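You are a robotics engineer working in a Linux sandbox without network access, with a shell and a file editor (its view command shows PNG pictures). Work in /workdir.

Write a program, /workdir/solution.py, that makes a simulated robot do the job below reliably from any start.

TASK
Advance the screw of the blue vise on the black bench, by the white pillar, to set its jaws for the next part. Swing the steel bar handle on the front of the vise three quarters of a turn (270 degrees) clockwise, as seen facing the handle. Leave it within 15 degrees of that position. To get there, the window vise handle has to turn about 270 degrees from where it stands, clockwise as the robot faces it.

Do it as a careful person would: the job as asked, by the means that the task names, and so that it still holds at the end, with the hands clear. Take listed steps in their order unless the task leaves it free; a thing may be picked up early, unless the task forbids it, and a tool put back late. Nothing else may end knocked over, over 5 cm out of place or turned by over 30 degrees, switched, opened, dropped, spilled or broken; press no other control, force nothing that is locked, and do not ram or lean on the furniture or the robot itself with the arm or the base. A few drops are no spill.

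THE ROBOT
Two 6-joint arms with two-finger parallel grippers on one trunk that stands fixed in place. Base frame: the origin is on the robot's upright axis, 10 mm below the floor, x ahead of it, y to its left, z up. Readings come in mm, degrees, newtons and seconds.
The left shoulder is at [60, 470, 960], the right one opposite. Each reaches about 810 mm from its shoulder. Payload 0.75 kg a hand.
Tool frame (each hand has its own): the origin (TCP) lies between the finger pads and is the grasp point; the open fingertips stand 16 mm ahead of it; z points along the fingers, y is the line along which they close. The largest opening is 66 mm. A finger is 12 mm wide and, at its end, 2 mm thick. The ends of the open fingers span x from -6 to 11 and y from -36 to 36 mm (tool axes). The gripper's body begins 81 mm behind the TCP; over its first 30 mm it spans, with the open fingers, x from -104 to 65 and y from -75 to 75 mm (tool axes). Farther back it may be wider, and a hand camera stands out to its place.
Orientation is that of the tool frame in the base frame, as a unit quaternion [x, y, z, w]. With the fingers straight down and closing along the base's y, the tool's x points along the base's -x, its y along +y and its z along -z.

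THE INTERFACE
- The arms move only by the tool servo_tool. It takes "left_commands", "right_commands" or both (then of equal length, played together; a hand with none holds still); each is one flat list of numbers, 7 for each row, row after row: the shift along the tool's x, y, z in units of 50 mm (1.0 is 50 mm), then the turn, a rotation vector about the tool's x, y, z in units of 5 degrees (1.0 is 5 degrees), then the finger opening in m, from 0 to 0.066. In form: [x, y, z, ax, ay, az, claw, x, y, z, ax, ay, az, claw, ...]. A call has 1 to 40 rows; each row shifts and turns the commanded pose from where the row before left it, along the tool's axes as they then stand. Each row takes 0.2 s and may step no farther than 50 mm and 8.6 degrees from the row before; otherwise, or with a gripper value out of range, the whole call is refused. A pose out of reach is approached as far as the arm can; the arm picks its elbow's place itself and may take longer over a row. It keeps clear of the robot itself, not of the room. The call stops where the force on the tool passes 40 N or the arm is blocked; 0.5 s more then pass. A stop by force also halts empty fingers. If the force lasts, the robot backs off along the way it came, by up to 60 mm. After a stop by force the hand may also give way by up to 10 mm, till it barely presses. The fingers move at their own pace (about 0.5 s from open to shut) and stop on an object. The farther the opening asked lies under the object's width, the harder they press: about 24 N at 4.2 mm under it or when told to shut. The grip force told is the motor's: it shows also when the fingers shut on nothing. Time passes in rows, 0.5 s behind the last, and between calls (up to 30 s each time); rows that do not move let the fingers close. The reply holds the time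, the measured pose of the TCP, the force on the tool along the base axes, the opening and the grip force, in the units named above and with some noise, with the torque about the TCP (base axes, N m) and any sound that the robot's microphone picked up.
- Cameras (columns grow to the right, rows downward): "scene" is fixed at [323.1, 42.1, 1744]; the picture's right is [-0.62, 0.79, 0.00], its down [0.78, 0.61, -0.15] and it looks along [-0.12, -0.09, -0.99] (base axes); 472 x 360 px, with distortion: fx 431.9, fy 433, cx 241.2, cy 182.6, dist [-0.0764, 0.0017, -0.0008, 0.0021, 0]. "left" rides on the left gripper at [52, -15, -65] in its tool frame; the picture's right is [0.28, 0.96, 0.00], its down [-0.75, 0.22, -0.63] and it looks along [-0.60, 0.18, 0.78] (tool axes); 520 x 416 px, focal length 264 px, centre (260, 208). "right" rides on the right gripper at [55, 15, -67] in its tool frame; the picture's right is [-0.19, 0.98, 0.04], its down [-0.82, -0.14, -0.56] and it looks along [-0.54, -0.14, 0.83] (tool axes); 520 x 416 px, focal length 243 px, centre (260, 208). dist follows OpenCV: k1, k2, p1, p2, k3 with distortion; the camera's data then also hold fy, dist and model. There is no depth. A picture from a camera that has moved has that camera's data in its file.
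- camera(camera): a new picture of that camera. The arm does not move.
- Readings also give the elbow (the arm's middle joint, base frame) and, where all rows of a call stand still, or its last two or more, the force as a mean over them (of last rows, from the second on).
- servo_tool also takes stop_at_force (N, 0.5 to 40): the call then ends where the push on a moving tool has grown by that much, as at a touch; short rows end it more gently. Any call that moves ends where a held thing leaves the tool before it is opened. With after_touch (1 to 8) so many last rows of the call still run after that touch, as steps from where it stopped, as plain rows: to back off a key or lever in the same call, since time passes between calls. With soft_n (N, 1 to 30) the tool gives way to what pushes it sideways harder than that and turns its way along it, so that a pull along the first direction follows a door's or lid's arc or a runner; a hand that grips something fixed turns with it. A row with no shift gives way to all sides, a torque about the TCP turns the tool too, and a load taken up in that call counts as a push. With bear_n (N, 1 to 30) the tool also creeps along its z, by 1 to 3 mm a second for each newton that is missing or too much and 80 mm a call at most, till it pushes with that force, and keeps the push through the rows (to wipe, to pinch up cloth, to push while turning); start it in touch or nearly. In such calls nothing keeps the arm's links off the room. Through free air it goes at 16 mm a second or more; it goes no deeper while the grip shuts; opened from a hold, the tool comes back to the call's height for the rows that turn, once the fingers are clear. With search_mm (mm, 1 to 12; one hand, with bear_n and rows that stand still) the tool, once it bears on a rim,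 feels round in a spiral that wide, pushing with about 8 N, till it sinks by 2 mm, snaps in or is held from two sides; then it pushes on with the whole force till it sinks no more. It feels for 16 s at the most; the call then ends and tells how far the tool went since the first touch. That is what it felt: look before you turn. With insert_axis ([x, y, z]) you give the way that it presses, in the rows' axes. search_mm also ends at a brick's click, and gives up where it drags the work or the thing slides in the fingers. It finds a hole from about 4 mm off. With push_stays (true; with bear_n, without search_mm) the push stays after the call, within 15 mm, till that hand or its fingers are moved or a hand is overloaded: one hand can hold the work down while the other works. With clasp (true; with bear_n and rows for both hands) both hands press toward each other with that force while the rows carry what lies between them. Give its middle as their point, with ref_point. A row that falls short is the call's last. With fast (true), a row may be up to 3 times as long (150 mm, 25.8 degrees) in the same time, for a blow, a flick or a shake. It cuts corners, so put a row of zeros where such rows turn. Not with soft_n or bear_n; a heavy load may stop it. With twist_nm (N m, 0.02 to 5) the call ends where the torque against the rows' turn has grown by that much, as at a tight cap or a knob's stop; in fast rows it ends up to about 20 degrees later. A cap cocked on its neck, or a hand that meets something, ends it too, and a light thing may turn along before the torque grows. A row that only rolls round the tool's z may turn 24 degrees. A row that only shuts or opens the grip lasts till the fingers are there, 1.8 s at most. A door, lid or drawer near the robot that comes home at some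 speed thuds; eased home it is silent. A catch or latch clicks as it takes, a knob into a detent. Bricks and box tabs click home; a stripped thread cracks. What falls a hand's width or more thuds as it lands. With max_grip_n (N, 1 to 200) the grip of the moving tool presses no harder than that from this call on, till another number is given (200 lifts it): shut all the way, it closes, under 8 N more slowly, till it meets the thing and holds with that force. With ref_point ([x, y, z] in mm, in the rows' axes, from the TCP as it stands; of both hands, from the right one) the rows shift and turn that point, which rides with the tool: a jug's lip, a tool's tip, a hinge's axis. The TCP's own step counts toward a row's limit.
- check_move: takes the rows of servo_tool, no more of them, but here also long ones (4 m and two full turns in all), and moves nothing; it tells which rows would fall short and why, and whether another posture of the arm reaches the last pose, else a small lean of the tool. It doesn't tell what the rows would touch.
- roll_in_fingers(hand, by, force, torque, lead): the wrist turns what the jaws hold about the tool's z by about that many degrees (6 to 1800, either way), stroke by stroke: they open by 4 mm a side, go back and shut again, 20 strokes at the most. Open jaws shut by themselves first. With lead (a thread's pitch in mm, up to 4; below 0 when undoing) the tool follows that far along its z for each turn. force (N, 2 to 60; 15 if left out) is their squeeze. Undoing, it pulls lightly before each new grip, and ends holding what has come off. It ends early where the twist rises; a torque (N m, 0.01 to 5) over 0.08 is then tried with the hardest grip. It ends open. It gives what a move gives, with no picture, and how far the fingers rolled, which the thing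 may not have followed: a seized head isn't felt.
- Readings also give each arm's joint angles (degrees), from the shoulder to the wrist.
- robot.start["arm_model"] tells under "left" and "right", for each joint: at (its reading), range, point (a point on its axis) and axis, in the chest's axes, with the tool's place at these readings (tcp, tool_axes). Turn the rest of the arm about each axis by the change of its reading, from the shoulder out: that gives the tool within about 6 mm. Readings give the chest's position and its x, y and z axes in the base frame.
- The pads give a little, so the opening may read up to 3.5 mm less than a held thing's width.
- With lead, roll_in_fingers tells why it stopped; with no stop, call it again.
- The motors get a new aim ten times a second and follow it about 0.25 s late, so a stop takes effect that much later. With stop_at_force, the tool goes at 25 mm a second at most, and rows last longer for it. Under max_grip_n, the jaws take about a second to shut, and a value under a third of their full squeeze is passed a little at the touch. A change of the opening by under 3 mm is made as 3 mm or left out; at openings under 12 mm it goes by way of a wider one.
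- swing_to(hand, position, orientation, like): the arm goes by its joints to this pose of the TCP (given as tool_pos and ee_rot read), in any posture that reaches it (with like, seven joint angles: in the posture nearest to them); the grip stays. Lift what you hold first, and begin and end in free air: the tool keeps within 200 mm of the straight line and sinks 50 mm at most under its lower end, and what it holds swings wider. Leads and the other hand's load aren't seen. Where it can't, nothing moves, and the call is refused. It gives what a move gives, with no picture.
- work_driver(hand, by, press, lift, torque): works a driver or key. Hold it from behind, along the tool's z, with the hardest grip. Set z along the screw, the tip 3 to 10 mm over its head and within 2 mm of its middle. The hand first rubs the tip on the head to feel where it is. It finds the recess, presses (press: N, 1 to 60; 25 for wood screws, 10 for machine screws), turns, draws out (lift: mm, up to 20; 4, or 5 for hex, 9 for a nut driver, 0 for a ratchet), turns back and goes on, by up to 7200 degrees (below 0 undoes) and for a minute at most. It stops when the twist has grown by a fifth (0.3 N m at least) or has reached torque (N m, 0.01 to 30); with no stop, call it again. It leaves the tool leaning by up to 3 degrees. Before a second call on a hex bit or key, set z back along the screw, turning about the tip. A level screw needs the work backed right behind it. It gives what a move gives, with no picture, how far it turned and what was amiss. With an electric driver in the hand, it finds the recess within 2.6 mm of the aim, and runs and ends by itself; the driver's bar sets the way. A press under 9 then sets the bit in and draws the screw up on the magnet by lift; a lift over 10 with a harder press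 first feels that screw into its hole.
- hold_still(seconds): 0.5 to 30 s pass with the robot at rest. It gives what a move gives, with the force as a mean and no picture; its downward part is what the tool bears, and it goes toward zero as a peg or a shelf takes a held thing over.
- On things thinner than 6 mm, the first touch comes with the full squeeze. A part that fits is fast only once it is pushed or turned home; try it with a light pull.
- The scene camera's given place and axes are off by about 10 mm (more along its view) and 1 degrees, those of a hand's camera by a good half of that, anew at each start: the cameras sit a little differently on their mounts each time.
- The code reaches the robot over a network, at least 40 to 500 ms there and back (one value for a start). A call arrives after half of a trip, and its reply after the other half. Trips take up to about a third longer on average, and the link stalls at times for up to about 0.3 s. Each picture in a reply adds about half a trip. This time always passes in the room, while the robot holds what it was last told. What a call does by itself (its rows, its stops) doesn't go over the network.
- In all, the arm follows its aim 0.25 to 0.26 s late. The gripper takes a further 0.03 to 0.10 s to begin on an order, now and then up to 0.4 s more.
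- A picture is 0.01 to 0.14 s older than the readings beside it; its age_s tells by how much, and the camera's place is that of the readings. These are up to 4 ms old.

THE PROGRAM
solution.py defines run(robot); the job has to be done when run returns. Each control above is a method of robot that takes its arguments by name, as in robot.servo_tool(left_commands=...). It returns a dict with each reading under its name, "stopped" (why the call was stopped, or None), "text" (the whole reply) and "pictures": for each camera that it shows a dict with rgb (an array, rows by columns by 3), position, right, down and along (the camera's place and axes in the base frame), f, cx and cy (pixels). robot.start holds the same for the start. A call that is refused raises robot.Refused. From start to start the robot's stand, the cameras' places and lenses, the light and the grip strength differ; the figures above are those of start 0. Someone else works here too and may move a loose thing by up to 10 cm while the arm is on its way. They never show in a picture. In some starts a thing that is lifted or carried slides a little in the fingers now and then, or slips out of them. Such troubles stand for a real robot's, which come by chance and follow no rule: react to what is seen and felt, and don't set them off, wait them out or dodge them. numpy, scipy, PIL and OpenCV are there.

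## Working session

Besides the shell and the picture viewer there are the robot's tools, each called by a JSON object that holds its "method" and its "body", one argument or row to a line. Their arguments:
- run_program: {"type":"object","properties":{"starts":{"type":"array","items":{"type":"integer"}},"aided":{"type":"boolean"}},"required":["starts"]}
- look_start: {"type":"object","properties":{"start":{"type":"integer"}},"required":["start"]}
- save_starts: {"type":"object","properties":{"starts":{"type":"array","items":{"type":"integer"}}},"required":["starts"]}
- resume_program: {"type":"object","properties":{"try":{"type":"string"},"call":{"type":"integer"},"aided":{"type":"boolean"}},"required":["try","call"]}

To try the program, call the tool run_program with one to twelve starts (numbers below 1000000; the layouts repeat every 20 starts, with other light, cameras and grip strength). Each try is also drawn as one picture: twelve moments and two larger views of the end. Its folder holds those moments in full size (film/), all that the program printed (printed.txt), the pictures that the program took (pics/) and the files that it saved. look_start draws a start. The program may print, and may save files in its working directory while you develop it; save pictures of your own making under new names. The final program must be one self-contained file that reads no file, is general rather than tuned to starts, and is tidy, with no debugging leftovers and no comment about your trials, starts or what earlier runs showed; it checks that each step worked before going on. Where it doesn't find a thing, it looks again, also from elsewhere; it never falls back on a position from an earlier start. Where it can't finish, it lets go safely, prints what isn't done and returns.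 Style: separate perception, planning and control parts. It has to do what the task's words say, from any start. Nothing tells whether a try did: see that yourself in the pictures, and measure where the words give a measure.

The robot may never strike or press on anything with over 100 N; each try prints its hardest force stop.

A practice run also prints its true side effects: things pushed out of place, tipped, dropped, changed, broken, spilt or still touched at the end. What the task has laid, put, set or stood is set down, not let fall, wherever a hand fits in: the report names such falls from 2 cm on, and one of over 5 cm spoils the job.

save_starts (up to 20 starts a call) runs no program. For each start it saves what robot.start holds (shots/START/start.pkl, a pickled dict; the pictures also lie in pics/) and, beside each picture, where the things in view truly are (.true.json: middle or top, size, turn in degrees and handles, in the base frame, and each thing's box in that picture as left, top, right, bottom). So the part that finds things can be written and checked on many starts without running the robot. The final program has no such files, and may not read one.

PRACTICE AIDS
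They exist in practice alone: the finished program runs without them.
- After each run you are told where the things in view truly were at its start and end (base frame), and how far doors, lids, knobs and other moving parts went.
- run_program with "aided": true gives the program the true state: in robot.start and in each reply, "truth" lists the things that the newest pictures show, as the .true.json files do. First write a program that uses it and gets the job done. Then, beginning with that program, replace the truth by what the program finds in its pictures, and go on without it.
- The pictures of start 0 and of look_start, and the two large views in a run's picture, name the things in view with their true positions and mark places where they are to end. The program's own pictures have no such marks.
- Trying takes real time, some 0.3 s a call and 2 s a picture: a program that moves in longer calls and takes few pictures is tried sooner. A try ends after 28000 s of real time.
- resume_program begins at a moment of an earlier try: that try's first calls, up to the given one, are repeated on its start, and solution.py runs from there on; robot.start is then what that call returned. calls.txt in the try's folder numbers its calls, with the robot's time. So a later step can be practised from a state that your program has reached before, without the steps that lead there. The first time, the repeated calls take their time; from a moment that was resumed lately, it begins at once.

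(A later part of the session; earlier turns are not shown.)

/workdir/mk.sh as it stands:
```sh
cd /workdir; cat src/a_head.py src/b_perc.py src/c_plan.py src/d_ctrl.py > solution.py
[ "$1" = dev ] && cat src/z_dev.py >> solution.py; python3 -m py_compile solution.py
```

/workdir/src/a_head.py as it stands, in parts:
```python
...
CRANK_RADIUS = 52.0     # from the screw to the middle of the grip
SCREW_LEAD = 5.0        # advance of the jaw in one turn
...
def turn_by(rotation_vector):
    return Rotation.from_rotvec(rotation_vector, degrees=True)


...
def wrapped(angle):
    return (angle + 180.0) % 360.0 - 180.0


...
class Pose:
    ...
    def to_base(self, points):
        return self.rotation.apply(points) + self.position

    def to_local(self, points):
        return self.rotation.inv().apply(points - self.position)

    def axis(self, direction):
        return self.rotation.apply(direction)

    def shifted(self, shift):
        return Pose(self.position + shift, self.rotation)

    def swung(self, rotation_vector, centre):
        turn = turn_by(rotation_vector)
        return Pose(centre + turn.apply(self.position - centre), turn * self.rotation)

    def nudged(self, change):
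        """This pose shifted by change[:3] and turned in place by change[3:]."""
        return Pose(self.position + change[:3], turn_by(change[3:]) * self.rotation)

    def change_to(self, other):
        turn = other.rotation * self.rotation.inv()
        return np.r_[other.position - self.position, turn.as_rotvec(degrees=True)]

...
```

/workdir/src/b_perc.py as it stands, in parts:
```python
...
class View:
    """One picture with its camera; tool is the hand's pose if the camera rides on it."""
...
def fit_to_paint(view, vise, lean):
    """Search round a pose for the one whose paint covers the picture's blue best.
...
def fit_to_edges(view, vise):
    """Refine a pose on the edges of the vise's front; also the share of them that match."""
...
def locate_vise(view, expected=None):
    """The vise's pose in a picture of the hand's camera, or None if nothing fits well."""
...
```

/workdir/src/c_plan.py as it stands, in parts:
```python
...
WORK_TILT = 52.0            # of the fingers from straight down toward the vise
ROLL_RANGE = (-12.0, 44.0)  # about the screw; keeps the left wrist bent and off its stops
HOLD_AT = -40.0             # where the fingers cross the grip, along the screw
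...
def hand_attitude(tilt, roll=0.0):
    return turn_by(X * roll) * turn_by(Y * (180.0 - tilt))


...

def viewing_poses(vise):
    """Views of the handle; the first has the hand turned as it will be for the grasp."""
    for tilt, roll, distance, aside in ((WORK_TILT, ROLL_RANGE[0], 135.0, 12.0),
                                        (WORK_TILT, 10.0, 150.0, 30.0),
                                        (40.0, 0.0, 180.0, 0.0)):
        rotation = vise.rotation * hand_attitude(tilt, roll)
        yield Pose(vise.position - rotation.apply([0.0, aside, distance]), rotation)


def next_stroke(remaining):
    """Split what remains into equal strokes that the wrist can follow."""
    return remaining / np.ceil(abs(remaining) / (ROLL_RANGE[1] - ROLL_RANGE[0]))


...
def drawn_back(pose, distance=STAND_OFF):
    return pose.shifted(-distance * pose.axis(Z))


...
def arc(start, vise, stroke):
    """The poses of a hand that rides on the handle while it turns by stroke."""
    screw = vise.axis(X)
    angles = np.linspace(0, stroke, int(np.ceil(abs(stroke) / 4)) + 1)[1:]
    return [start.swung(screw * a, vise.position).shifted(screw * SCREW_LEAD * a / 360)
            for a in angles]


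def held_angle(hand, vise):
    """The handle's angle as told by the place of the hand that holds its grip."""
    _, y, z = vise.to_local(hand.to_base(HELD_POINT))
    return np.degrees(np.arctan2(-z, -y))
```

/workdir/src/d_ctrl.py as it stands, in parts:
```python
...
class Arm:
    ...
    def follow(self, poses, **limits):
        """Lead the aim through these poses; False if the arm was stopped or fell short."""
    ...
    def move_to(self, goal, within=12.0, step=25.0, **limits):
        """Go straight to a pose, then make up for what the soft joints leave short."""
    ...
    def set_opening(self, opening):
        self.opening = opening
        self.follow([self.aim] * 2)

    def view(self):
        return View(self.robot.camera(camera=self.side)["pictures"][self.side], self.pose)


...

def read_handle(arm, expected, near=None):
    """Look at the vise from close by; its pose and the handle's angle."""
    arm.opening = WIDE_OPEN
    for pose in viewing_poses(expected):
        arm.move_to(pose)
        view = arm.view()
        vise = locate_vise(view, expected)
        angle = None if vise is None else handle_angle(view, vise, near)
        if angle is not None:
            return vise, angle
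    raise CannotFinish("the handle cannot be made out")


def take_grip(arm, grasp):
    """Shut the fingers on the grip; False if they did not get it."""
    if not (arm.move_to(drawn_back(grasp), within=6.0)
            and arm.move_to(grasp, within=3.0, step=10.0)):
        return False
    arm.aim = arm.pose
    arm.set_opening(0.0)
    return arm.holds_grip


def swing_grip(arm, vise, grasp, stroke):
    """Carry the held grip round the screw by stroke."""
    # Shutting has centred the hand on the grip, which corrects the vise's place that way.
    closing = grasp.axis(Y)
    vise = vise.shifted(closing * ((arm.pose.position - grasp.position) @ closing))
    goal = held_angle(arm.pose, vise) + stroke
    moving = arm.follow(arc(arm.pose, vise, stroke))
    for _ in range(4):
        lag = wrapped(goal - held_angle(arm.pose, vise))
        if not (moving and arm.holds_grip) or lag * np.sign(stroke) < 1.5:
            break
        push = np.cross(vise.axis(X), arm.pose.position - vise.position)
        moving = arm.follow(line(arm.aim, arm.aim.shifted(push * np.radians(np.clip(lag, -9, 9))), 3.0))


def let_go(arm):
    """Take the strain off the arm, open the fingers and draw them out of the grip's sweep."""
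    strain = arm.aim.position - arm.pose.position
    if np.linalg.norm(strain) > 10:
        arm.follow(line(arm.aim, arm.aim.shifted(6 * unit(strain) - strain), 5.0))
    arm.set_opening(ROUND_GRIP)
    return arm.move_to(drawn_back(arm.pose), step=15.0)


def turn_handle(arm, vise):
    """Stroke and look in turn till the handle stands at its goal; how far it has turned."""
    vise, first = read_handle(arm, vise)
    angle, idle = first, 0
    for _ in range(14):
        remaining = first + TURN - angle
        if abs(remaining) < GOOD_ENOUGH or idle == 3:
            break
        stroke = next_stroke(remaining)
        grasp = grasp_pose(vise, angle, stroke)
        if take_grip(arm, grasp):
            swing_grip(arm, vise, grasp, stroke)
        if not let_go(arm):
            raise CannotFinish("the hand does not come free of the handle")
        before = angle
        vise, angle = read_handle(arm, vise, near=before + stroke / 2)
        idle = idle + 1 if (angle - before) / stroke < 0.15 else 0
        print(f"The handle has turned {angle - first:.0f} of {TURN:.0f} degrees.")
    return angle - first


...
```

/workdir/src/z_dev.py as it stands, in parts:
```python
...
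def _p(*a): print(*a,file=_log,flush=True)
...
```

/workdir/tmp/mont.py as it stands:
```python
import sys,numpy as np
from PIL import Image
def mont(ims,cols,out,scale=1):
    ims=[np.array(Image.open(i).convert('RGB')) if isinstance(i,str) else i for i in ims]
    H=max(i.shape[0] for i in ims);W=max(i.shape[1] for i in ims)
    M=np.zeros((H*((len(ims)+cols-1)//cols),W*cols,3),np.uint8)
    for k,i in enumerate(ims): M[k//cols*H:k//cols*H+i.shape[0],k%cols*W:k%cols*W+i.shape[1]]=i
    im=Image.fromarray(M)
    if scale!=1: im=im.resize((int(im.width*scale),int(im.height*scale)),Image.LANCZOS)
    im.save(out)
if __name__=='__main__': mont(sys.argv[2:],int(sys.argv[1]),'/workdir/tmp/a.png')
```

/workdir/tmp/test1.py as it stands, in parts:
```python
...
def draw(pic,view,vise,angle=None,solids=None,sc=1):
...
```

```bash
cd /workdir/runs; for s in 4 15; do grep -v 'move_to/read\|move_to/let_go\|move_to/take' 006_start$s/log.txt | sed 's/ q \[.*//; s/  */ /g; s/turn_handle//' | head -44; echo; done; cd ..; python3 - <<'E'
import pickle,sys,numpy as np
sys.path.insert(0,'/workdir/tmp')
from mont import mont
ims=[]
for s in (4,15,7):
    S=pickle.load(open(f'/workdir/runs/006_start{s}/shots.pkl','rb'))
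    ims+=[(255*(S[i]['pic']['rgb']/255.)**.6).astype(np.uint8) for i in (4,5,9,11)]
mont(ims,4,'/workdir/tmp/a.png',.85)
E
```

```text
 2.2 move_to/run 8 lag [ 3. 2.9 0.1 0. 0.3 -0.1] F [9.6 7.6 6.6] w 66.0 0.1
 4.2 move_to/run 7 lag [ 2.8 -2.5 -1.9 -0.1 0.2 0.2] F [ 9.3 -8.6 6.1] w 66.0 0.0
 7.4 move_to/find_vise 8 lag [-4.7 8.9 2.2 0.3 -0. 0.1] F [-3.4 11.4 -5.6] w 66.0 0.1
 LOOK 2.2 true 0.0 [-10.2 -8.1 -8.7 0.1 0.8 -1.1]
 17.4 set_opening/take_grip 2 lag [ 4.7 6.7 -3. 0.1 0.7 1.9] F [-5.7 9.7 4.1] w 13.3 21.3
 21.0 swing_grip/ 14 lag [ 1.5 1.9 3.1 -1. -0.1 1. ] F [-11.4 20.3 6.9] w 12.9 20.9
 23.1 set_opening/let_go 2 lag [ 1.4 2. 3.2 -0.9 -0.1 1.1] F [-2.1 4.3 -1.2] w 57.3 0.0
 LOOK 45.6 true 44.3 [-9.2 -8. -9.1 0.2 0.6 -1.2]
 36.8 set_opening/take_grip 2 lag [ 2.3 1.7 0.5 -0.1 0. 0.5] F [-6.2 9.4 1.7] w 12.8 20.9
 40.0 swing_grip/ 12 lag [-0.8 1.7 -5.7 -0.3 0.9 0.4] F [-5.8 15.8 0. ] w 12.4 20.7
 41.9 set_opening/let_go 2 lag [-0.8 1.7 -5.7 -0.3 0.9 0.4] F [-1.3 1.9 -0.6] w 57.6 0.0
 LOOK 74.6 true 74.4 [-11.1 -8.1 -8.7 0.4 1.2 -0.5]
 54.5 set_opening/take_grip 2 lag [ 0.9 0.3 -0.2 -0.2 0.2 0.2] F [-5.4 9.5 1.9] w 13.5 20.5
 58.0 swing_grip/ 13 lag [-0.5 4. -8.3 -0.3 1.5 0.7] F [-6.4 15.7 -0.5] w 13.5 21.3
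 59.7 set_opening/let_go 2 lag [-0.5 4. -8.4 -0.3 1.5 0.7] F [-0.3 1.8 -0.3] w 58.4 0.2
 LOOK 111.3 true 111.8 [-10.7 -7.4 -8.6 0.1 1.2 -2.4]
 72.2 set_opening/take_grip 2 lag [ 0.5 1.4 -1.5 -0.2 0.3 0.5] F [-4.1 4.8 -0.4] w 14.0 21.4
 75.9 swing_grip/ 14 lag [-1.7 5.5 -6.3 -0.2 1.3 1.4] F [-9.2 21.8 -3. ] w 13.9 20.7
 77.0 swing_grip/ 2 lag [ -1.9 4. -10.2 0.1 1.3 1.4] F [-5.4 13.6 -6.2] w 13.8 20.8
 78.0 swing_grip/ 2 lag [ -2. 2.5 -13.9 0.3 1.4 1.3] F [-1.4 5.2 -8.9] w 13.8 20.9
 79.0 swing_grip/ 2 lag [ -2.2 0.8 -17.5 0.8 1.6 1. ] F [ 2.4 -4.1 -12. ] w 13.8 20.8
 80.1 swing_grip/ 2 lag [ -2.2 -0.4 -20.6 1.4 2. 0.7] F [ 3. -5.7 -14.8] w 13.8 20.6
 81.4 let_go/ 3 lag [-0.4 -0.1 -6.6 0.7 0.9 0.6] F [ 3.9 -7.4 -2.2] w 13.9 21.3
 83.0 set_opening/let_go 2 lag [-0.4 -0.1 -6.7 0.7 0.9 0.6] F [-1.4 3.3 0.1] w 57.8 0.0
 LOOK 156.9 true 157.9 [-11.1 -7.7 -8.2 0.1 1.1 -1.4]
 95.0 set_opening/take_grip 2 lag [ 3.2 6.2 -3.4 -0.4 0.5 1.8] F [-9.4 14. 0.1] w 14.1 20.4
 97.9 swing_grip/ 10 lag [ 0.2 4.1 -2.6 -0.3 0.5 1.1] F [-12.4 19.6 -0.1] w 14.1 20.8
 98.9 swing_grip/ 2 lag [ 0.1 4.8 -5.4 0. 0.7 1.2] F [-12.8 18.4 -2.4] w 14.1 20.5
 99.8 swing_grip/ 1 lag [ 0.2 4.5 -6.4 0.4 1.1 1.2] F [-14. 19.2 -3.6] w 14.1 21.0
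 101.7 set_opening/let_go 2 lag [ 0.1 4.7 -6.4 0.3 1.1 1.2] F [-2.6 5.1 -1.5] w 58.5 0.1
 LOOK 194.2 true 196.7 [-11.3 -7.3 -8. -0.1 1.4 -2.6]
 113.0 set_opening/take_grip 2 lag [ 1.5 1.1 -0.4 -0.4 0. 0.3] F [-8. 13.1 1.9] w 13.5 21.2
 115.8 swing_grip/ 10 lag [ 1.1 1.2 -1.1 -0.5 0.2 0.7] F [-8.7 18.1 -2.1] w 13.6 21.2
 116.7 swing_grip/ 1 lag [ 1.6 1.4 -1.5 -0.4 0.1 0.5] F [-9.3 19.2 -2.8] w 13.6 21.6
 119.0 set_opening/let_go 2 lag [ 1.6 1. -1.1 -0.4 0.1 0.5] F [-1.2 1.9 -0.8] w 58.4 0.0
 LOOK 242.4 true 242.8 [-10.2 -8.8 -8.4 0.2 0.8 -0.6]
 130.8 set_opening/take_grip 2 lag [ 0.8 0. 0.2 -0. -0.1 0.1] F [-5.9 12.9 -0.4] w 13.8 21.1
 133.2 swing_grip/ 8 lag [ 1. 3.3 -4.5 0.3 0.7 0.3] F [-8.6 19.2 -4.2] w 13.8 21.3
 134.2 swing_grip/ 2 lag [ 1.2 3.6 -5.4 0.6 0.7 0.4] F [-10.9 22.6 -6.6] w 13.9 20.4
 136.3 set_opening/let_go 2 lag [ 1.1 3.5 -5.5 0.8 0.7 0.4] F [-1.8 3.4 -2.2] w 58.3 0.0
 LOOK 283.1 true 282.7 [-11.7 -7. -8. -0.1 1.5 -3. ]
 147.2 set_opening/take_grip 2 lag [ 1.1 -0.2 -0.5 -0.1 0. 0.2] F [-6.9 9.2 0.2] w 14.3 20.0
 148.6 swing_grip/ 3 lag [-0.4 -9.6 -1.3 0.3 -0.3 -1.1] F [ 4.2 -14.3 4.5] w 14.1 21.2
 149.9 swing_grip/ 3 lag [ -1.2 -11.7 -3.1 -0.1 -0.1 -1.2] F [ 2.7 -18.5 2.2] w 13.8 21.0

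 2.5 move_to/run 9 lag [ 2.3 1.4 -1. 0.1 0. 0.1] F [8.7 8.3 7.8] w 66.0 0.1
 5.1 move_to/run 9 lag [ 2.9 -0.5 -0.3 -0.5 -0.2 0.1] F [ 9. -9. 7.1] w 66.0 0.0
 8.6 move_to/find_vise 8 lag [-6.9 7.4 -1. 0.3 0.6 0.2] F [-3.5 13.1 -7. ] w 66.0 0.0
 LOOK 0.2 true 0.0 [ 1.4 12.5 -21.1 0.2 5.3 1.7]
 19.8 set_opening/take_grip 2 lag [ 0. 0.2 -0.2 0.1 0. 0. ] F [-1.6 0. 3.3] w 13.2 23.0
 23.8 swing_grip/ 14 lag [ 1.2 5.6 4.4 -0.6 -0.7 1.2] F [-6.8 22. 7.7] w 12.7 22.7
 25.1 set_opening/let_go 2 lag [-0.4 3.2 -1.5 0.2 -0. 0.5] F [-5.2 18. 1.5] w 58.5 0.0
 LOOK 47.7 true 46.9 [ 1.8 10.3 -25.2 0.4 3.1 1.8]
 39.0 set_opening/take_grip 2 lag [ 0.7 -0.9 0.4 -0.2 -0.1 0. ] F [-5.2 11.8 1.3] w 11.6 23.2
 42.9 swing_grip/ 14 lag [-2.1 -1.9 -1.2 -0.9 0.1 0.5] F [-6.6 17.1 1.4] w 10.7 22.8
 43.9 swing_grip/ 1 lag [-1.8 -3.6 -1.5 -0.9 0.2 0.4] F [-4.1 4.2 2.8] w 10.7 23.1
 44.9 swing_grip/ 1 lag [-1.5 -5.3 -1.9 -0.8 0.2 0.5] F [-3. -8.1 1.7] w 10.7 23.2
 45.9 swing_grip/ 1 lag [-1.1 -6.6 -2.3 -0.5 0.1 0.2] F [ -2.4 -11.6 2.7] w 10.7 22.9
 47.4 set_opening/let_go 2 lag [ 1.5 -5.2 -1.7 -0.2 -0.1 0.2] F [-0.1 -1.7 1.6] w 57.7 0.0
 LOOK 81.3 true 80.7 [ 0. 12.1 -24.7 0.2 3.6 0.3]
 61.1 set_opening/take_grip 2 lag [ 0.1 -1.6 0.1 -0.3 -0.2 -0.4] F [-4.9 7.9 3.9] w 12.0 23.1
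 64.6 swing_grip/ 12 lag [-5. -0.6 -8.8 -0.4 1.4 0.6] F [-9.3 17. -3.5] w 11.3 22.9
 65.8 swing_grip/ 2 lag [ -4.5 -5.2 -11.9 -0.2 1.4 0.4] F [ -4.5 -10.3 -5.9] w 11.3 23.1
 67.0 swing_grip/ 2 lag [ -3.9 -8. -14.4 0.9 1.2 -0.7] F [ -0.7 -19.4 -9.5] w 11.3 22.7
 68.1 swing_grip/ 2 lag [ -4.1 -7.8 -15.5 1.5 1.3 -1.1] F [ -0.4 -20.8 -11.8] w 11.5 23.2
 69.5 let_go/ 3 lag [-1.4 -2.7 -5.4 1.1 1. -0.8] F [-6.3 3.8 -1.2] w 11.3 23.2
 71.1 set_opening/let_go 2 lag [ 1.5 -1.7 -4.7 0.6 0.4 -0.2] F [-0.7 3. -2.4] w 58.4 0.0
 LOOK 115.5 true 115.9 [ -0.1 11.4 -25. 0.1 3.8 -0.4]
 84.9 set_opening/take_grip 2 lag [ 0.2 -0.9 0.6 -0.2 -0. 0.1] F [-4.9 13.4 0.1] w 11.6 23.1
 88.7 swing_grip/ 13 lag [ -8.5 8.7 -10.8 0.5 1.9 2.5] F [-16.2 31.6 -6.7] w 11.3 22.8
 90.1 swing_grip/ 3 lag [ -8.7 6.1 -18.1 1.6 2.2 2.2] F [-11.8 17. -13.5] w 11.3 23.2
 91.5 swing_grip/ 3 lag [ -8.8 4.2 -23.9 2.9 3. 1.5] F [ -8.6 8.8 -21.2] w 11.3 23.5
 93.0 swing_grip/ 3 lag [ -9. 3.6 -22.2 2.7 2.9 1.5] F [ -8.9 3.4 -18.2] w 12.0 22.7
 94.7 let_go/ 4 lag [-1.3 0.5 -6.4 0.8 0.6 1.8] F [ 0.6 -7.7 -2.4] w 11.9 23.2
 96.3 set_opening/let_go 2 lag [-0. -4.5 -5.6 0.6 0.2 0.2] F [ 4.9 -14.1 -3.7] w 57.6 0.0
 LOOK 161.6 true 163.1 [ -0.3 10.9 -25.2 0. 3.7 0.5]
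 109.0 set_opening/take_grip 2 lag [ 1.1 -3.3 0.9 -0.4 -0.2 -0.5] F [-3.4 1.6 3.3] w 11.1 22.8
 111.9 swing_grip/ 14 lag [ -8.8 16.2 -29.5 -25. -2.7 5.3] F [-0.5 -8.6 3.5] w 11.1 22.8
 113.5 set_opening/let_go 2 lag [ 0.5 -1.9 -0.9 -0.1 0.2 -1. ] F [ 2.3 -9.2 0. ] w 57.7 0.0
 LOOK 185.9 true 186.1 [ 0.4 11.2 -20.7 0.5 3.4 0.7]
 125.5 set_opening/take_grip 2 lag [-0.1 -0.4 -0.8 0.2 0.1 -0.3] F [ 1.4 -3.3 3.1] w 13.1 23.3
 128.9 swing_grip/ 11 lag [-6. 10.2 -4.2 0.9 1.4 1.5] F [-18. 26.6 2.6] w 12.9 23.0
 130.3 swing_grip/ 3 lag [-4. 6.1 -3.7 0.8 1. 0.5] F [-12.4 20. 1.8] w 12.8 23.0
 131.8 set_opening/let_go 2 lag [-1.7 3.7 -3.7 1. 0.6 0.1] F [-6.1 10.9 0.4] w 58.4 0.0
 LOOK 236.7 true 237.8 [ 1. 12.8 -24.8 -0. 3.6 -0.7]
 143.8 set_opening/take_grip 2 lag [-1.2 -0.3 -2.6 0.3 0.4 -0. ] F [2. 1.2 2.3] w 12.6 23.3
 146.7 swing_grip/ 9 lag [-1.2 2.8 0.7 0.6 -0.1 0.1] F [-8.2 17.4 5.5] w 12.0 23.7
 147.7 swing_grip/ 1 lag [-1.4 3.8 0.3 0.9 0.1 -0.1] F [-8.3 18.6 3.4] w 12.0 23.4
 149.5 set_opening/let_go 2 lag [-1. 3. -5.1 1.4 0.4 0.2] F [-5.5 14.8 -0.8] w 57.7 0.1
```

View /workdir/tmp/a.png

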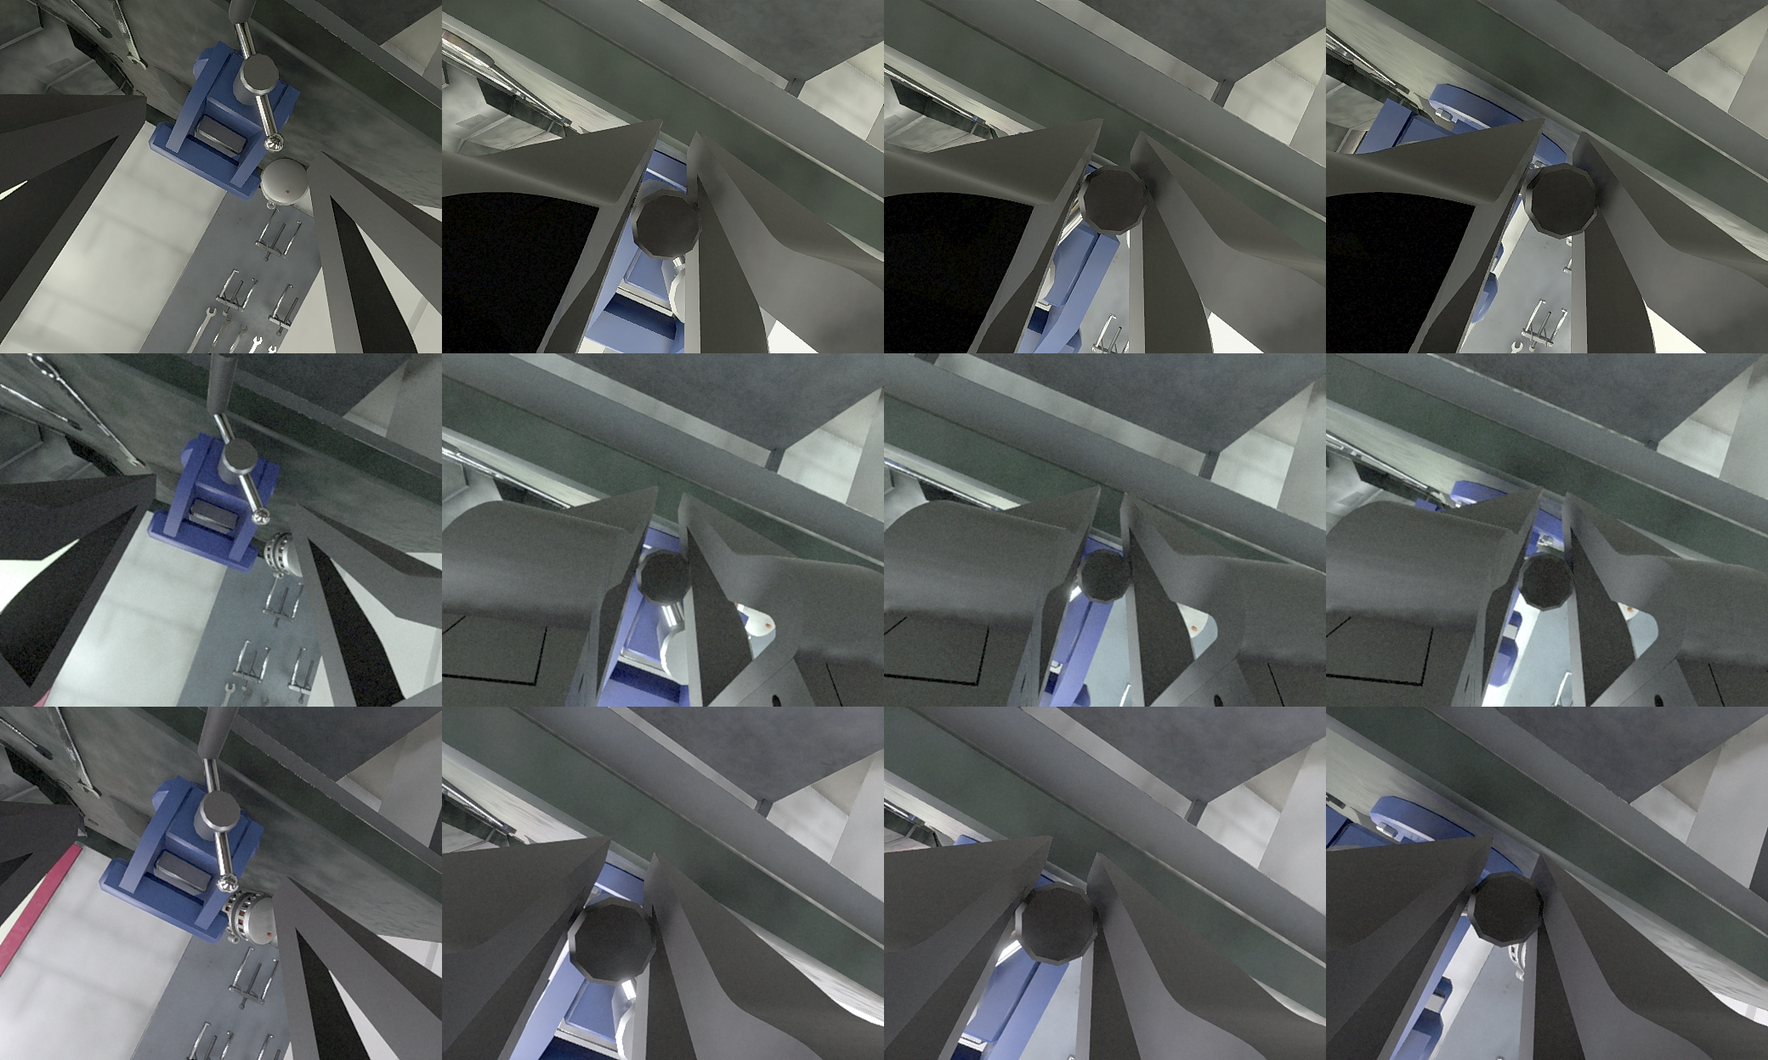

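```bash
cd /workdir; python3 - <<'E'
s=open('src/c_plan.py').read()
a=s.index('def viewing_poses');b=s.index('def next_stroke')
s=s[:a]+'''def viewing_poses(vise, roll):
    """Views of the handle, with the hand turned as it is at that roll of a stroke."""
    rotation = vise.rotation * hand_attitude(WORK_TILT, roll)
    for hub_in_tool in ((-20.0, 12.0, 135.0), (-5.0, 35.0, 160.0), (-45.0, 0.0, 165.0)):
        yield Pose(vise.position - rotation.apply(hub_in_tool), rotation)


'''+s[b:]
a=s.index('def arc');b=s.index('def held_angle')
s=s[:a]+'''def arc(start, vise, drift, stroke):
    """The poses of a hand that rides on the handle while it turns by stroke.

    drift is how the vise seems to move, by the arm's readings, for each degree of roll.
    """
    screw = vise.axis(X)
    poses = []
    for angle in np.linspace(0, stroke, int(np.ceil(abs(stroke) / 4)) + 1)[1:]:
        pose = start.swung(screw * angle, vise.position).swung(drift[3:] * angle, vise.position)
        poses.append(pose.shifted((drift[:3] + screw * SCREW_LEAD / 360) * angle))
    return poses


'''+s[b:]
open('src/c_plan.py','w').write(s)
s=open('src/d_ctrl.py').read()
s=s.replace('def read_handle(arm, expected, near=None):','def read_handle(arm, expected, near=None, roll=ROLL_RANGE[0]):').replace('viewing_poses(expected)','viewing_poses(expected, roll)')
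a=s.index('def take_grip');b=s.index('def let_go')
s=s[:a]+'''def take_grip(arm, grasp):
    """Shut the fingers on the grip; False if they did not get it."""
    if not arm.move_to(drawn_back(grasp), within=6.0):
        return False
    arm.view()
    arm.move_to(drawn_back(grasp,35), within=6.0,step=10.0)
    arm.view()
    if not arm.move_to(grasp, within=3.0, step=10.0):
        return False
    arm.view()
    arm.aim = arm.pose
    arm.set_opening(0.0)
    return arm.holds_grip


def swing_grip(arm, vise, drift, grasp, stroke):
    """Carry the held grip round the screw by stroke."""
    goal = held_angle(arm.pose, vise) + stroke
    moving = arm.follow(arc(arm.pose, vise, drift, stroke))
    arm.view()
    _p('   STROKE',round(stroke,1),'read',round(stroke-wrapped(goal-held_angle(arm.pose,vise.nudged(drift*stroke))),1),'true',round(_shots[-1]['truth']['now']-_shots[-2]['truth']['now'],1),'by closing',round(_shots[-2]['truth']['now']-_shots[-3]['truth']['now'],1),'now',_shots[-1]['truth']['now'])


'''+s[b:]
s=s.replace('''    vise, first = read_handle(arm, vise)
''','''    rolled, first = read_handle(arm, vise, roll=ROLL_RANGE[1])
    vise, again = read_handle(arm, vise)
    first = (first + again) / 2
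    drift = vise.change_to(rolled) / (ROLL_RANGE[1] - ROLL_RANGE[0])
''').replace('swing_grip(arm, vise, grasp, stroke)\n','swing_grip(arm, vise, drift, grasp, stroke)\n')
open('src/d_ctrl.py','w').write(s)
E
bash mk.sh dev
```

```text
(no output)
```

{"method": "run_program", "body": {
  "starts": [15,16,7,4,18,9],
  "aided": true
}}

```text
start 15: the program ran to its end; ended at 166 s after 121 calls; force stops 0; side effects: none; picture: runs/007_start15/film.png
truly, at the start (base frame, mm): window vise handle middle [359.0, 138.0, 971.0], turned to 0.0 degrees (shut 0.0, open 3600.0); window vise jaw middle [420.0, 158.0, 1000.0], slid to 0.0 (shut 0.0, open 50.0); combination wrench middle [611.0, -67.0, 910.0], turned 18.0 degrees; combination wrench middle [638.0, -234.0, 909.0], turned 71.0 degrees
truly, at the end (base frame, mm): window vise handle middle [362.0, 151.0, 985.0], turned to 275.3 degrees (shut 0.0, open 3600.0); window vise jaw middle [424.0, 159.0, 1000.0], slid to 3.8 (shut 0.0, open 50.0)
truly, parts that move: window vise handle turns from 0 (shut) to 3600 (open) degrees: 0 at the start, 0 to 275.9 on the way, 275.3 at the end; window vise jaw slides from 0 (shut) to 50 (open) mm: 0 at the start, 0 to 3.8 on the way, 3.8 at the end
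The handle has turned 51 of 270 degrees.
The handle has turned 95 of 270 degrees.
The handle has turned 128 of 270 degrees.
The handle has turned 165 of 270 degrees.
The handle has turned 224 of 270 degrees.
The handle has turned 274 of 270 degrees.
The handle has turned 273 of 270 degrees.
Done: the handle stands 273 degrees clockwise of where it was.

start 16: the program ran to its end; ended at 149 s after 111 calls; force stops 0; side effects: none; picture: runs/007_start16/film.png
truly, at the start (base frame, mm): window vise handle middle [464.0, 69.0, 958.0], turned to 0.0 degrees (shut 0.0, open 3600.0); window vise jaw middle [527.0, 78.0, 987.0], slid to 0.0 (shut 0.0, open 50.0); combination wrench middle [664.0, -156.0, 897.0], turned -8.0 degrees; combination wrench middle [668.0, -275.0, 896.0], turned -48.0 degrees
truly, at the end (base frame, mm): window vise handle middle [469.0, 83.0, 972.0], turned to 269.7 degrees (shut 0.0, open 3600.0); window vise jaw middle [531.0, 78.0, 987.0], slid to 3.7 (shut 0.0, open 50.0)
truly, parts that move: window vise handle turns from 0 (shut) to 3600 (open) degrees: 0 at the start, 0 to 269.7 on the way, 269.7 at the end; window vise jaw slides from 0 (shut) to 50 (open) mm: 0 at the start, 0 to 3.7 on the way, 3.7 at the end
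The handle has turned 49 of 270 degrees.
The handle has turned 107 of 270 degrees.
The handle has turned 160 of 270 degrees.
The handle has turned 214 of 270 degrees.
The handle has turned 242 of 270 degrees.
The handle has turned 270 of 270 degrees.
Done: the handle stands 270 degrees clockwise of where it was.

start 7: the program ran to its end; ended at 155 s after 119 calls; force stops 0; side effects: none; picture: runs/007_start7/film.png
truly, at the start (base frame, mm): window vise handle middle [383.0, 158.0, 962.0], turned to 0.0 degrees (shut 0.0, open 3600.0); window vise jaw middle [444.0, 178.0, 991.0], slid to 0.0 (shut 0.0, open 50.0); combination wrench middle [620.0, -28.0, 901.0], turned 2.0 degrees; combination wrench middle [653.0, -174.0, 900.0], turned 62.0 degrees
truly, at the end (base frame, mm): window vise handle middle [385.0, 172.0, 975.0], turned to 272.5 degrees (shut 0.0, open 3600.0); window vise jaw middle [448.0, 179.0, 991.0], slid to 3.8 (shut 0.0, open 50.0); combination wrench middle [601.0, -410.0, 900.0], turned 39.0 degrees
truly, parts that move: window vise handle turns from 0 (shut) to 3600 (open) degrees: 0 at the start, 0 to 272.5 on the way, 272.5 at the end; window vise jaw slides from 0 (shut) to 50 (open) mm: 0 at the start, 0 to 3.8 on the way, 3.8 at the end
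The handle has turned 54 of 270 degrees.
The handle has turned 88 of 270 degrees.
The handle has turned 117 of 270 degrees.
The handle has turned 155 of 270 degrees.
The handle has turned 186 of 270 degrees.
The handle has turned 232 of 270 degrees.
The handle has turned 272 of 270 degrees.
Done: the handle stands 272 degrees clockwise of where it was.

start 4: the program ran to its end; ended at 199 s after 167 calls; force stops 0; side effects: none; picture: runs/007_start4/film.png
truly, at the start (base frame, mm): window vise handle middle [442.0, 145.0, 974.0], turned to 0.0 degrees (shut 0.0, open 3600.0); window vise jaw middle [505.0, 158.0, 1003.0], slid to 0.0 (shut 0.0, open 50.0); combination wrench middle [659.0, -187.0, 912.0], turned 34.0 degrees; combination wrench middle [608.0, -355.0, 913.0], turned 46.0 degrees
truly, at the end (base frame, mm): window vise handle middle [446.0, 155.0, 987.0], turned to 288.2 degrees (shut 0.0, open 3600.0); window vise jaw middle [509.0, 158.0, 1003.0], slid to 4.0 (shut 0.0, open 50.0); combination wrench middle [608.0, -355.0, 913.0], turned 46.0 degrees
truly, parts that move: window vise handle turns from 0 (shut) to 3600 (open) degrees: 0 at the start, 0 to 294.9 on the way, 288.2 at the end; window vise jaw slides from 0 (shut) to 50 (open) mm: 0 at the start, 0 to 4.1 on the way, 4 at the end
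The handle has turned 50 of 270 degrees.
The handle has turned 88 of 270 degrees.
The handle has turned 123 of 270 degrees.
The handle has turned 163 of 270 degrees.
The handle has turned 206 of 270 degrees.
The handle has turned 240 of 270 degrees.
The handle has turned 279 of 270 degrees.
The handle has turned 287 of 270 degrees.
The handle has turned 286 of 270 degrees.
The handle has turned 288 of 270 degrees.
Not done, the handle is not set to 270 degrees: the handle got no nearer than 288 degrees.

start 18: the program ran to its end; ended at 131 s after 101 calls; force stops 0; side effects: none; picture: runs/007_start18/film.png
truly, at the start (base frame, mm): window vise handle middle [367.0, 145.0, 964.0], turned to 0.0 degrees (shut 0.0, open 3600.0); window vise jaw middle [428.0, 166.0, 993.0], slid to 0.0 (shut 0.0, open 50.0); combination wrench middle [576.0, -162.0, 902.0], turned -24.0 degrees; combination wrench middle [598.0, -82.0, 903.0], turned -16.0 degrees
truly, at the end (base frame, mm): window vise handle middle [369.0, 158.0, 978.0], turned to 273.6 degrees (shut 0.0, open 3600.0); window vise jaw middle [432.0, 167.0, 993.0], slid to 3.8 (shut 0.0, open 50.0); combination wrench middle [576.0, -162.0, 902.0], turned -24.0 degrees; combination wrench middle [630.0, -421.0, 903.0], turned 66.0 degrees
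truly, parts that move: window vise handle turns from 0 (shut) to 3600 (open) degrees: 0 at the start, 0 to 273.6 on the way, 273.6 at the end; window vise jaw slides from 0 (shut) to 50 (open) mm: 0 at the start, 0 to 3.8 on the way, 3.8 at the end
The handle has turned 52 of 270 degrees.
The handle has turned 94 of 270 degrees.
The handle has turned 129 of 270 degrees.
The handle has turned 170 of 270 degrees.
The handle has turned 217 of 270 degrees.
The handle has turned 274 of 270 degrees.
Done: the handle stands 274 degrees clockwise of where it was.

start 9: the program ran to its end; ended at 169 s after 122 calls; force stops 0; side effects: none; picture: runs/007_start9/film.png
truly, at the start (base frame, mm): window vise handle middle [449.0, 57.0, 970.0], turned to 0.0 degrees (shut 0.0, open 3600.0); window vise jaw middle [512.0, 70.0, 1000.0], slid to 0.0 (shut 0.0, open 50.0); combination wrench middle [644.0, -307.0, 908.0], turned 12.0 degrees; combination wrench middle [675.0, -189.0, 909.0], turned -11.0 degrees
truly, at the end (base frame, mm): window vise handle middle [454.0, 70.0, 984.0], turned to 274.3 degrees (shut 0.0, open 3600.0); window vise jaw middle [516.0, 70.0, 1000.0], slid to 3.8 (shut 0.0, open 50.0)
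truly, parts that move: window vise handle turns from 0 (shut) to 3600 (open) degrees: 0 at the start, 0 to 280.9 on the way, 274.3 at the end; window vise jaw slides from 0 (shut) to 50 (open) mm: 0 at the start, 0 to 3.9 on the way, 3.8 at the end
The handle has turned 41 of 270 degrees.
The handle has turned 80 of 270 degrees.
The handle has turned 120 of 270 degrees.
The handle has turned 164 of 270 degrees.
The handle has turned 217 of 270 degrees.
The handle has turned 279 of 270 degrees.
The handle has turned 273 of 270 degrees.
Done: the handle stands 273 degrees clockwise of where it was.
```

```bash
cd /workdir/runs; for s in 4 7 15 9; do echo == $s; grep 'LOOK\|STROKE' 007_start$s/log.txt | sed 's/  */ /g' | awk 'NR<=2{print;next} /STROKE/{printf "%s |",$0;next}{print $1,$2,$3,$4}'; done; grep -v 'move_to/read' 007_start4/log.txt | sed 's/ q \[.*//; s/  */ /g; s/turn_handle//' | tail -42 | head -22
```

```text
== 4
 LOOK 0.8 true 0.0 [ -7.7 -1.1 -16.5 1.2 -0. -1.3]
 LOOK 2.0 true 0.0 [-10.9 -8.4 -8.5 0.2 1.5 -0.3]
 STROKE 54.0 read 49.5 true 49.3 by closing -0.0 now 49.3 |LOOK 51.4 true 49.3
 STROKE 55.0 read 44.9 true 44.7 by closing -3.7 now 90.3 |LOOK 89.8 true 90.0
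 STROKE 45.4 read 41.2 true 40.9 by closing -6.1 now 124.8 |LOOK 124.5 true 124.7
 STROKE 49.0 read 44.7 true 43.8 by closing -5.5 now 163.0 |LOOK 164.1 true 162.9
 STROKE 53.6 read 48.1 true 47.7 by closing -1.6 now 209.0 |LOOK 207.2 true 209.1
 STROKE 32.1 read 30.7 true 29.8 by closing 2.7 now 241.6 |LOOK 241.1 true 241.7
 STROKE 30.3 read 31.7 true 30.4 by closing 7.6 now 279.7 |LOOK 280.0 true 279.8
 STROKE -8.6 read 1.7 true 1.6 by closing 6.4 now 287.8 |LOOK 288.0 true 287.8
 STROKE -16.7 read -7.9 true -7.6 by closing 6.5 now 286.7 |LOOK 287.2 true 286.7
 STROKE -15.8 read -7.3 true -6.7 by closing 8.2 now 288.2 |LOOK 289.1 true 288.2
== 7
 LOOK 1.5 true 0.0 [-10.4 -10.5 -1.3 -2.4 -6. -0.1]
 LOOK -0.0 true 0.0 [-14. -13.4 5.3 -4.9 -2.3 -2.5]
 STROKE 54.0 read 46.7 true 53.6 by closing 0.4 now 54.0 |LOOK 54.3 true 54.0
 STROKE 54.1 read 48.7 true 47.2 by closing -11.6 now 89.6 |LOOK 88.7 true 89.6
 STROKE 45.5 read 42.1 true 41.0 by closing -12.4 now 118.2 |LOOK 117.7 true 118.2
 STROKE 51.0 read 50.3 true 48.3 by closing -9.3 now 157.2 |LOOK 155.6 true 157.3
 STROKE 38.4 read 36.9 true 36.1 by closing -4.0 now 189.4 |LOOK 187.1 true 189.4
 STROKE 41.8 read 41.6 true 43.5 by closing 0.2 now 233.1 |LOOK 233.2 true 233.1
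 STROKE 37.6 read 36.5 true 37.5 by closing 1.9 now 272.5 |LOOK 272.6 true 272.5
== 15
 LOOK 1.3 true 0.0 [ 0.7 20.1 -24.3 1.1 1.8 1.2]
 LOOK 2.6 true 0.0 [ 3.8 14.2 -25.1 0.7 3.6 2.6]
 STROKE 54.0 read 55.7 true 52.5 by closing 0.1 now 52.6 |LOOK 53.3 true 52.6
 STROKE 54.7 read 54.2 true 43.8 by closing 1.1 now 97.5 |LOOK 97.5 true 97.5
 STROKE 43.6 read 37.7 true 31.9 by closing 1.2 now 130.6 |LOOK 129.8 true 130.6
 STROKE 47.4 read 40.9 true 38.8 by closing 0.3 now 169.7 |LOOK 166.6 true 169.6
 STROKE 52.7 read 52.5 true 55.5 by closing 0.5 now 225.6 |LOOK 225.8 true 226.2
 STROKE 46.2 read 41.6 true 49.7 by closing -1.0 now 274.9 |LOOK 276.0 true 275.0
 STROKE -4.0 read -0.9 true -0.6 by closing 0.9 now 275.3 |LOOK 275.0 true 275.3
== 9
 LOOK 2.4 true 0.0 [-6.8 -4. -7.7 -1.3 4.2 -2.1]
 LOOK 1.8 true 0.0 [-10.4 0. -6.7 -1.5 -0.9 -2.6]
 STROKE 54.0 read 51.5 true 42.5 by closing -0.0 now 42.5 |LOOK 43.4 true 42.5
 STROKE 45.7 read 42.9 true 38.6 by closing 0.6 now 81.7 |LOOK 82.0 true 81.7
 STROKE 47.5 read 45.0 true 43.8 by closing -2.4 now 123.1 |LOOK 122.5 true 123.1
 STROKE 49.9 read 43.9 true 47.3 by closing -3.2 now 167.2 |LOOK 165.7 true 167.3
 STROKE 53.2 read 46.3 true 52.6 by closing -0.2 now 219.7 |LOOK 218.6 true 219.7
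 STROKE 53.5 read 55.7 true 63.0 by closing -1.8 now 280.9 |LOOK 281.3 true 280.9
 STROKE -9.2 read -0.6 true -1.3 by closing -5.3 now 274.3 |LOOK 274.6 true 274.3
 134.9 move_to/take_grip 2 lag [-1.5 2.4 -5. -0.1 0.2 0. ] F [ 0.1 -0.5 -9. ] w 66.0 0.0
 136.6 move_to/take_grip 4 lag [-1.8 4.5 11.2 -0.8 -0.3 0.4] F [-7.9 9.7 -2.5] w 66.0 0.1
 137.7 move_to/take_grip 2 lag [ 1.2 -0.9 1.8 -0.5 -0.3 0.1] F [-7. 8. -0.7] w 66.0 0.0
 139.3 move_to/take_grip 4 lag [-1.1 -0.3 -1.6 0.2 0.1 -0.4] F [-8.5 10.7 -0.7] w 66.0 0.1
 141.0 set_opening/take_grip 2 lag [ 1.5 1.4 -0.3 -0. 0. 0.4] F [-7.8 12.4 0.9] w 14.0 21.1
 143.5 swing_grip/ 8 lag [-0.6 -1.3 -1.1 -0.3 0.6 0.2] F [-11.8 17.7 -1.6] w 14.0 20.9
 STROKE 30.3 read 31.7 true 30.4 by closing 7.6 now 279.7
 145.8 set_opening/let_go 2 lag [-0.7 -1.5 -1. -0. 0.7 0.2] F [-1.4 3.3 -0.4] w 57.8 0.1
 147.4 move_to/let_go 5 lag [ 3.8 -2.9 -15.4 2. -0.3 0.1] F [ 1.5 -1.6 -9.1] w 57.8 0.1
 148.5 move_to/let_go 2 lag [ 0.1 0.1 0.7 0.1 -0.2 -0.2] F [ 1.1 0.4 -7.7] w 57.8 0.0
 LOOK 280.0 true 279.8 [-11. -7.2 -8.8 0.2 1.4 -2.4]
 152.9 move_to/take_grip 2 lag [-4. 4.7 7.5 -1.4 -0.6 -0.5] F [-5.3 12.2 -5.2] w 65.8 0.0
 153.7 move_to/take_grip 1 lag [ 0.6 1.1 0.5 -0.3 0.1 -0.1] F [-5.6 12.2 -6.1] w 65.8 0.1
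 155.6 move_to/take_grip 4 lag [-0.2 1.8 -0.2 0.6 0.3 0.4] F [-7.2 11.6 -1.4] w 65.8 0.0
 157.2 move_to/take_grip 4 lag [-0.4 -1.1 -0.3 -0. 0. 0. ] F [-9. 11.3 0.5] w 65.8 0.1
 159.1 set_opening/take_grip 2 lag [ 1.4 0.8 -0.7 -0.1 0. 0.2] F [-9.9 12.3 -0.2] w 14.3 21.3
 160.6 swing_grip/ 3 lag [ 0.1 -8.8 -3.1 0.6 -0. -1.2] F [ 3.1 -14.7 4.6] w 14.1 21.5
 STROKE -8.6 read 1.7 true 1.6 by closing 6.4 now 287.8
 162.7 set_opening/let_go 2 lag [ 0. -8.9 -3.1 0.4 -0. -1.1] F [0.7 0. 0.1] w 57.9 0.0
 164.3 move_to/let_go 5 lag [ 5.5 3.7 -3.1 -0. 0.2 1.1] F [ 8.8 -13.6 0.9] w 57.9 0.1
 LOOK 288.0 true 287.8 [-10.7 -7. -9. 0.2 1.1 -2.2]
 168.1 move_to/take_grip 3 lag [-2.6 4.9 5.7 -1.1 -0.1 -0.3] F [-3.7 13.1 -4. ] w 65.9 0.1
```

```bash
cd /workdir; cat > tmp/test2.py <<'E'
exec(open('/workdir/tmp/test1.py').read().split("if __name__")[0]+open('/workdir/src/c_plan.py').read())
def load(run):
    S=pickle.load(open(f'/workdir/runs/{run}/shots.pkl','rb'))
    for s in S: s['tool']=Pose(np.array(s['pos']),Rotation.from_quat(s['rot']))
    return S
if __name__=='__main__':
  ims=[]
  for st in (4,7,15,9):
    S=load(f'007_start{st}');print('==',st)
    vise=None
    for k in range(3,min(len(S)-5,39),6):
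        v=View(S[k]['pic'],S[k]['tool']);vise=locate_vise(v,vise);a=S[k]['truth']['now']
        g=turn_by(X*a).apply([HOLD_AT,-CRANK_RADIUS,0]);out=[]
        cur=vise
        for j in (1,2,3):
            s=S[k+j];v=View(s['pic'],s['tool']);e,m=max(fit_to_edges(v,cur),fit_to_edges(v,fit_to_paint(v,cur,4)),key=lambda f:f[1])
            out.append(f"{s['tool'].rotation.inv().apply(e.to_base(g)-vise.to_base(g))} {m:.2f}")
            if m>.6: cur=e
            if st in (4,9) and k in (3,15,21,33) and j in (1,3): ims.append(draw(s['pic'],v,e,a))
        print(round(a),*out,S[k+3]['tool'].to_local(e.to_base(g)),'closing',round(S[k+4]['truth']['now']-a,1))
  mont(ims,4,'/workdir/tmp/a.png',.8)
E
python3 tmp/test2.py
```

```text
== 4
0 [-0.6  4.   2.2] 0.76 [-5.6  1.8 -3.3] 0.82 [-5.5  1.9 -3.7] 0.79 [-5.2  2.2 -8.1] closing -0.0
49 [-2.2  0.3  0.2] 0.86 [-5.5 -0.4  1.1] 0.79 [-7.7 -0.7 -2.3] 0.75 [-5.9 -3.2 -3.7] closing -3.7
90 [-4.1  0.5 -2.6] 0.83 [-4.8  1.5 -0.5] 0.87 [-5.8  0.5  0.1] 0.83 [-4.8  0.5 -4.4] closing -6.1
125 [ 3.5 -1.4 -9. ] 0.87 [-1.3  1.7 -4.1] 0.83 [ -3.3  -1.5 -13.9] 0.77 [ -1.4  -0.3 -15.4] closing -5.5
163 [-18.7  -6.4  10.8] 0.74 [-11.9  -4.8  -1.5] 0.87 [-10.2  -2.  -12.7] 0.80 [ -7.5  -3.4 -14.6] closing -1.6
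209 [2.6 1.  5.8] 0.76 [-2.1 -2.6 -3.7] 0.75 [-3.5 -1.4 -4.4] 0.74 [-3.1 -2.9 -7.6] closing 2.7
== 7
0 [ 4.9  2.3 11.6] 0.72 [3.6 1.6 8.7] 0.75 [4.3 1.9 1.7] 0.67 [ 3.6 -0.3 -1.4] closing 0.4
54 [-0.5  2.2 -5.2] 0.87 [-0.5  2.1 -1.9] 0.74 [ 2.1  4.5 -0.6] 0.78 [ 3.6  4.2 -4.1] closing -11.6
90 [ 0.8  3.6 -2.7] 0.78 [ 1.2  4.2 -1.3] 0.81 [ 1.2  5.5 -2.8] 0.85 [ 1.5  6.8 -6.1] closing -12.4
118 [ 1.7  1.2 -6.5] 0.78 [ 0.3  2.  -8.6] 0.78 [ 2.2  6.4 -8.2] 0.70 [  1.9   7.9 -10.7] closing -9.3
157 [-3.6  2.  -0.6] 0.76 [ 1.7  2.6 -7.1] 0.71 [-0.2  2.  -5.1] 0.79 [-0.8  1.9 -9.4] closing -4.0
189 [-3.  -0.3 -3.2] 0.69 [-5.5  2.9 -1.4] 0.77 [-2.5  3.7 -2.5] 0.67 [-3.9  3.  -7.5] closing 0.2
== 15
0 [-5.5 -5.3 -5.1] 0.81 [-7.6 -3.  -8.8] 0.82 [-9.  -3.3 -8.2] 0.74 [ -8.8  -3.  -12.5] closing 0.1
53 [-5.7  1.3 -1. ] 0.81 [-11.4  -1.6  -1.1] 0.78 [-12.2  -1.9   0.4] 0.78 [-11.6  -2.4  -3.4] closing 1.1
98 [-8.1  1.3  1.3] 0.83 [-11.2  -0.6   2. ] 0.76 [-13.9  -2.5   1.5] 0.83 [-12.4  -3.5  -2.1] closing 1.2
131 [-6.9  0.4 -1.4] 0.78 [-9.6  0.7 -1.7] 0.79 [-11.3   0.2  -2.5] 0.69 [-9.5  0.8 -6. ] closing 0.3
170 [-3.4 -0.2 -2.3] 0.76 [  0.1   1.  -14. ] 0.78 [  1.4  -0.3 -13.8] 0.86 [ -1.1  -1.6 -20.4] closing 0.5
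226 [ 1.1 -0.9  1.4] 0.74 [-6.9 -3.4 -3.8] 0.74 [-7.4 -3.1 -2.2] 0.72 [-4.9 -2.3 -5. ] closing -1.0
== 9
0 [-4.1 -1.   6.1] 0.74 [-8.1 -1.3 -1.4] 0.80 [-7.3  0.8 -3.3] 0.75 [-6.5  0.  -7.3] closing -0.0
42 [-5.5 -1.9  2.3] 0.90 [-6.9 -0.7  2.2] 0.79 [-6.7  0.4  6.5] 0.69 [-5.3 -0.1  2.5] closing 0.6
82 [-1.8  2.8 -1.2] 0.86 [-4.4  5.1 -2.2] 0.87 [-5.   5.  -1.4] 0.88 [-5.   4.8 -3.7] closing -2.4
123 [ 1.6  2.9 -7.9] 0.91 [-5.3  6.1 -2.3] 0.84 [-4.4  6.5 -5.7] 0.79 [-4.7  7.9 -9.1] closing -3.2
167 [ 1.1 -1.7 -4.4] 0.78 [-3.1  3.9 -4.9] 0.84 [-4.3  1.7 -7.4] 0.79 [ -4.2   2.7 -13.2] closing -0.2
220 [-2.3 -5.3 -5.4] 0.74 [-6.2 -3.1 -5.3] 0.73 [-6.9  2.3 -3.9] 0.76 [-7.5  2.1 -6.5] closing -1.8
```

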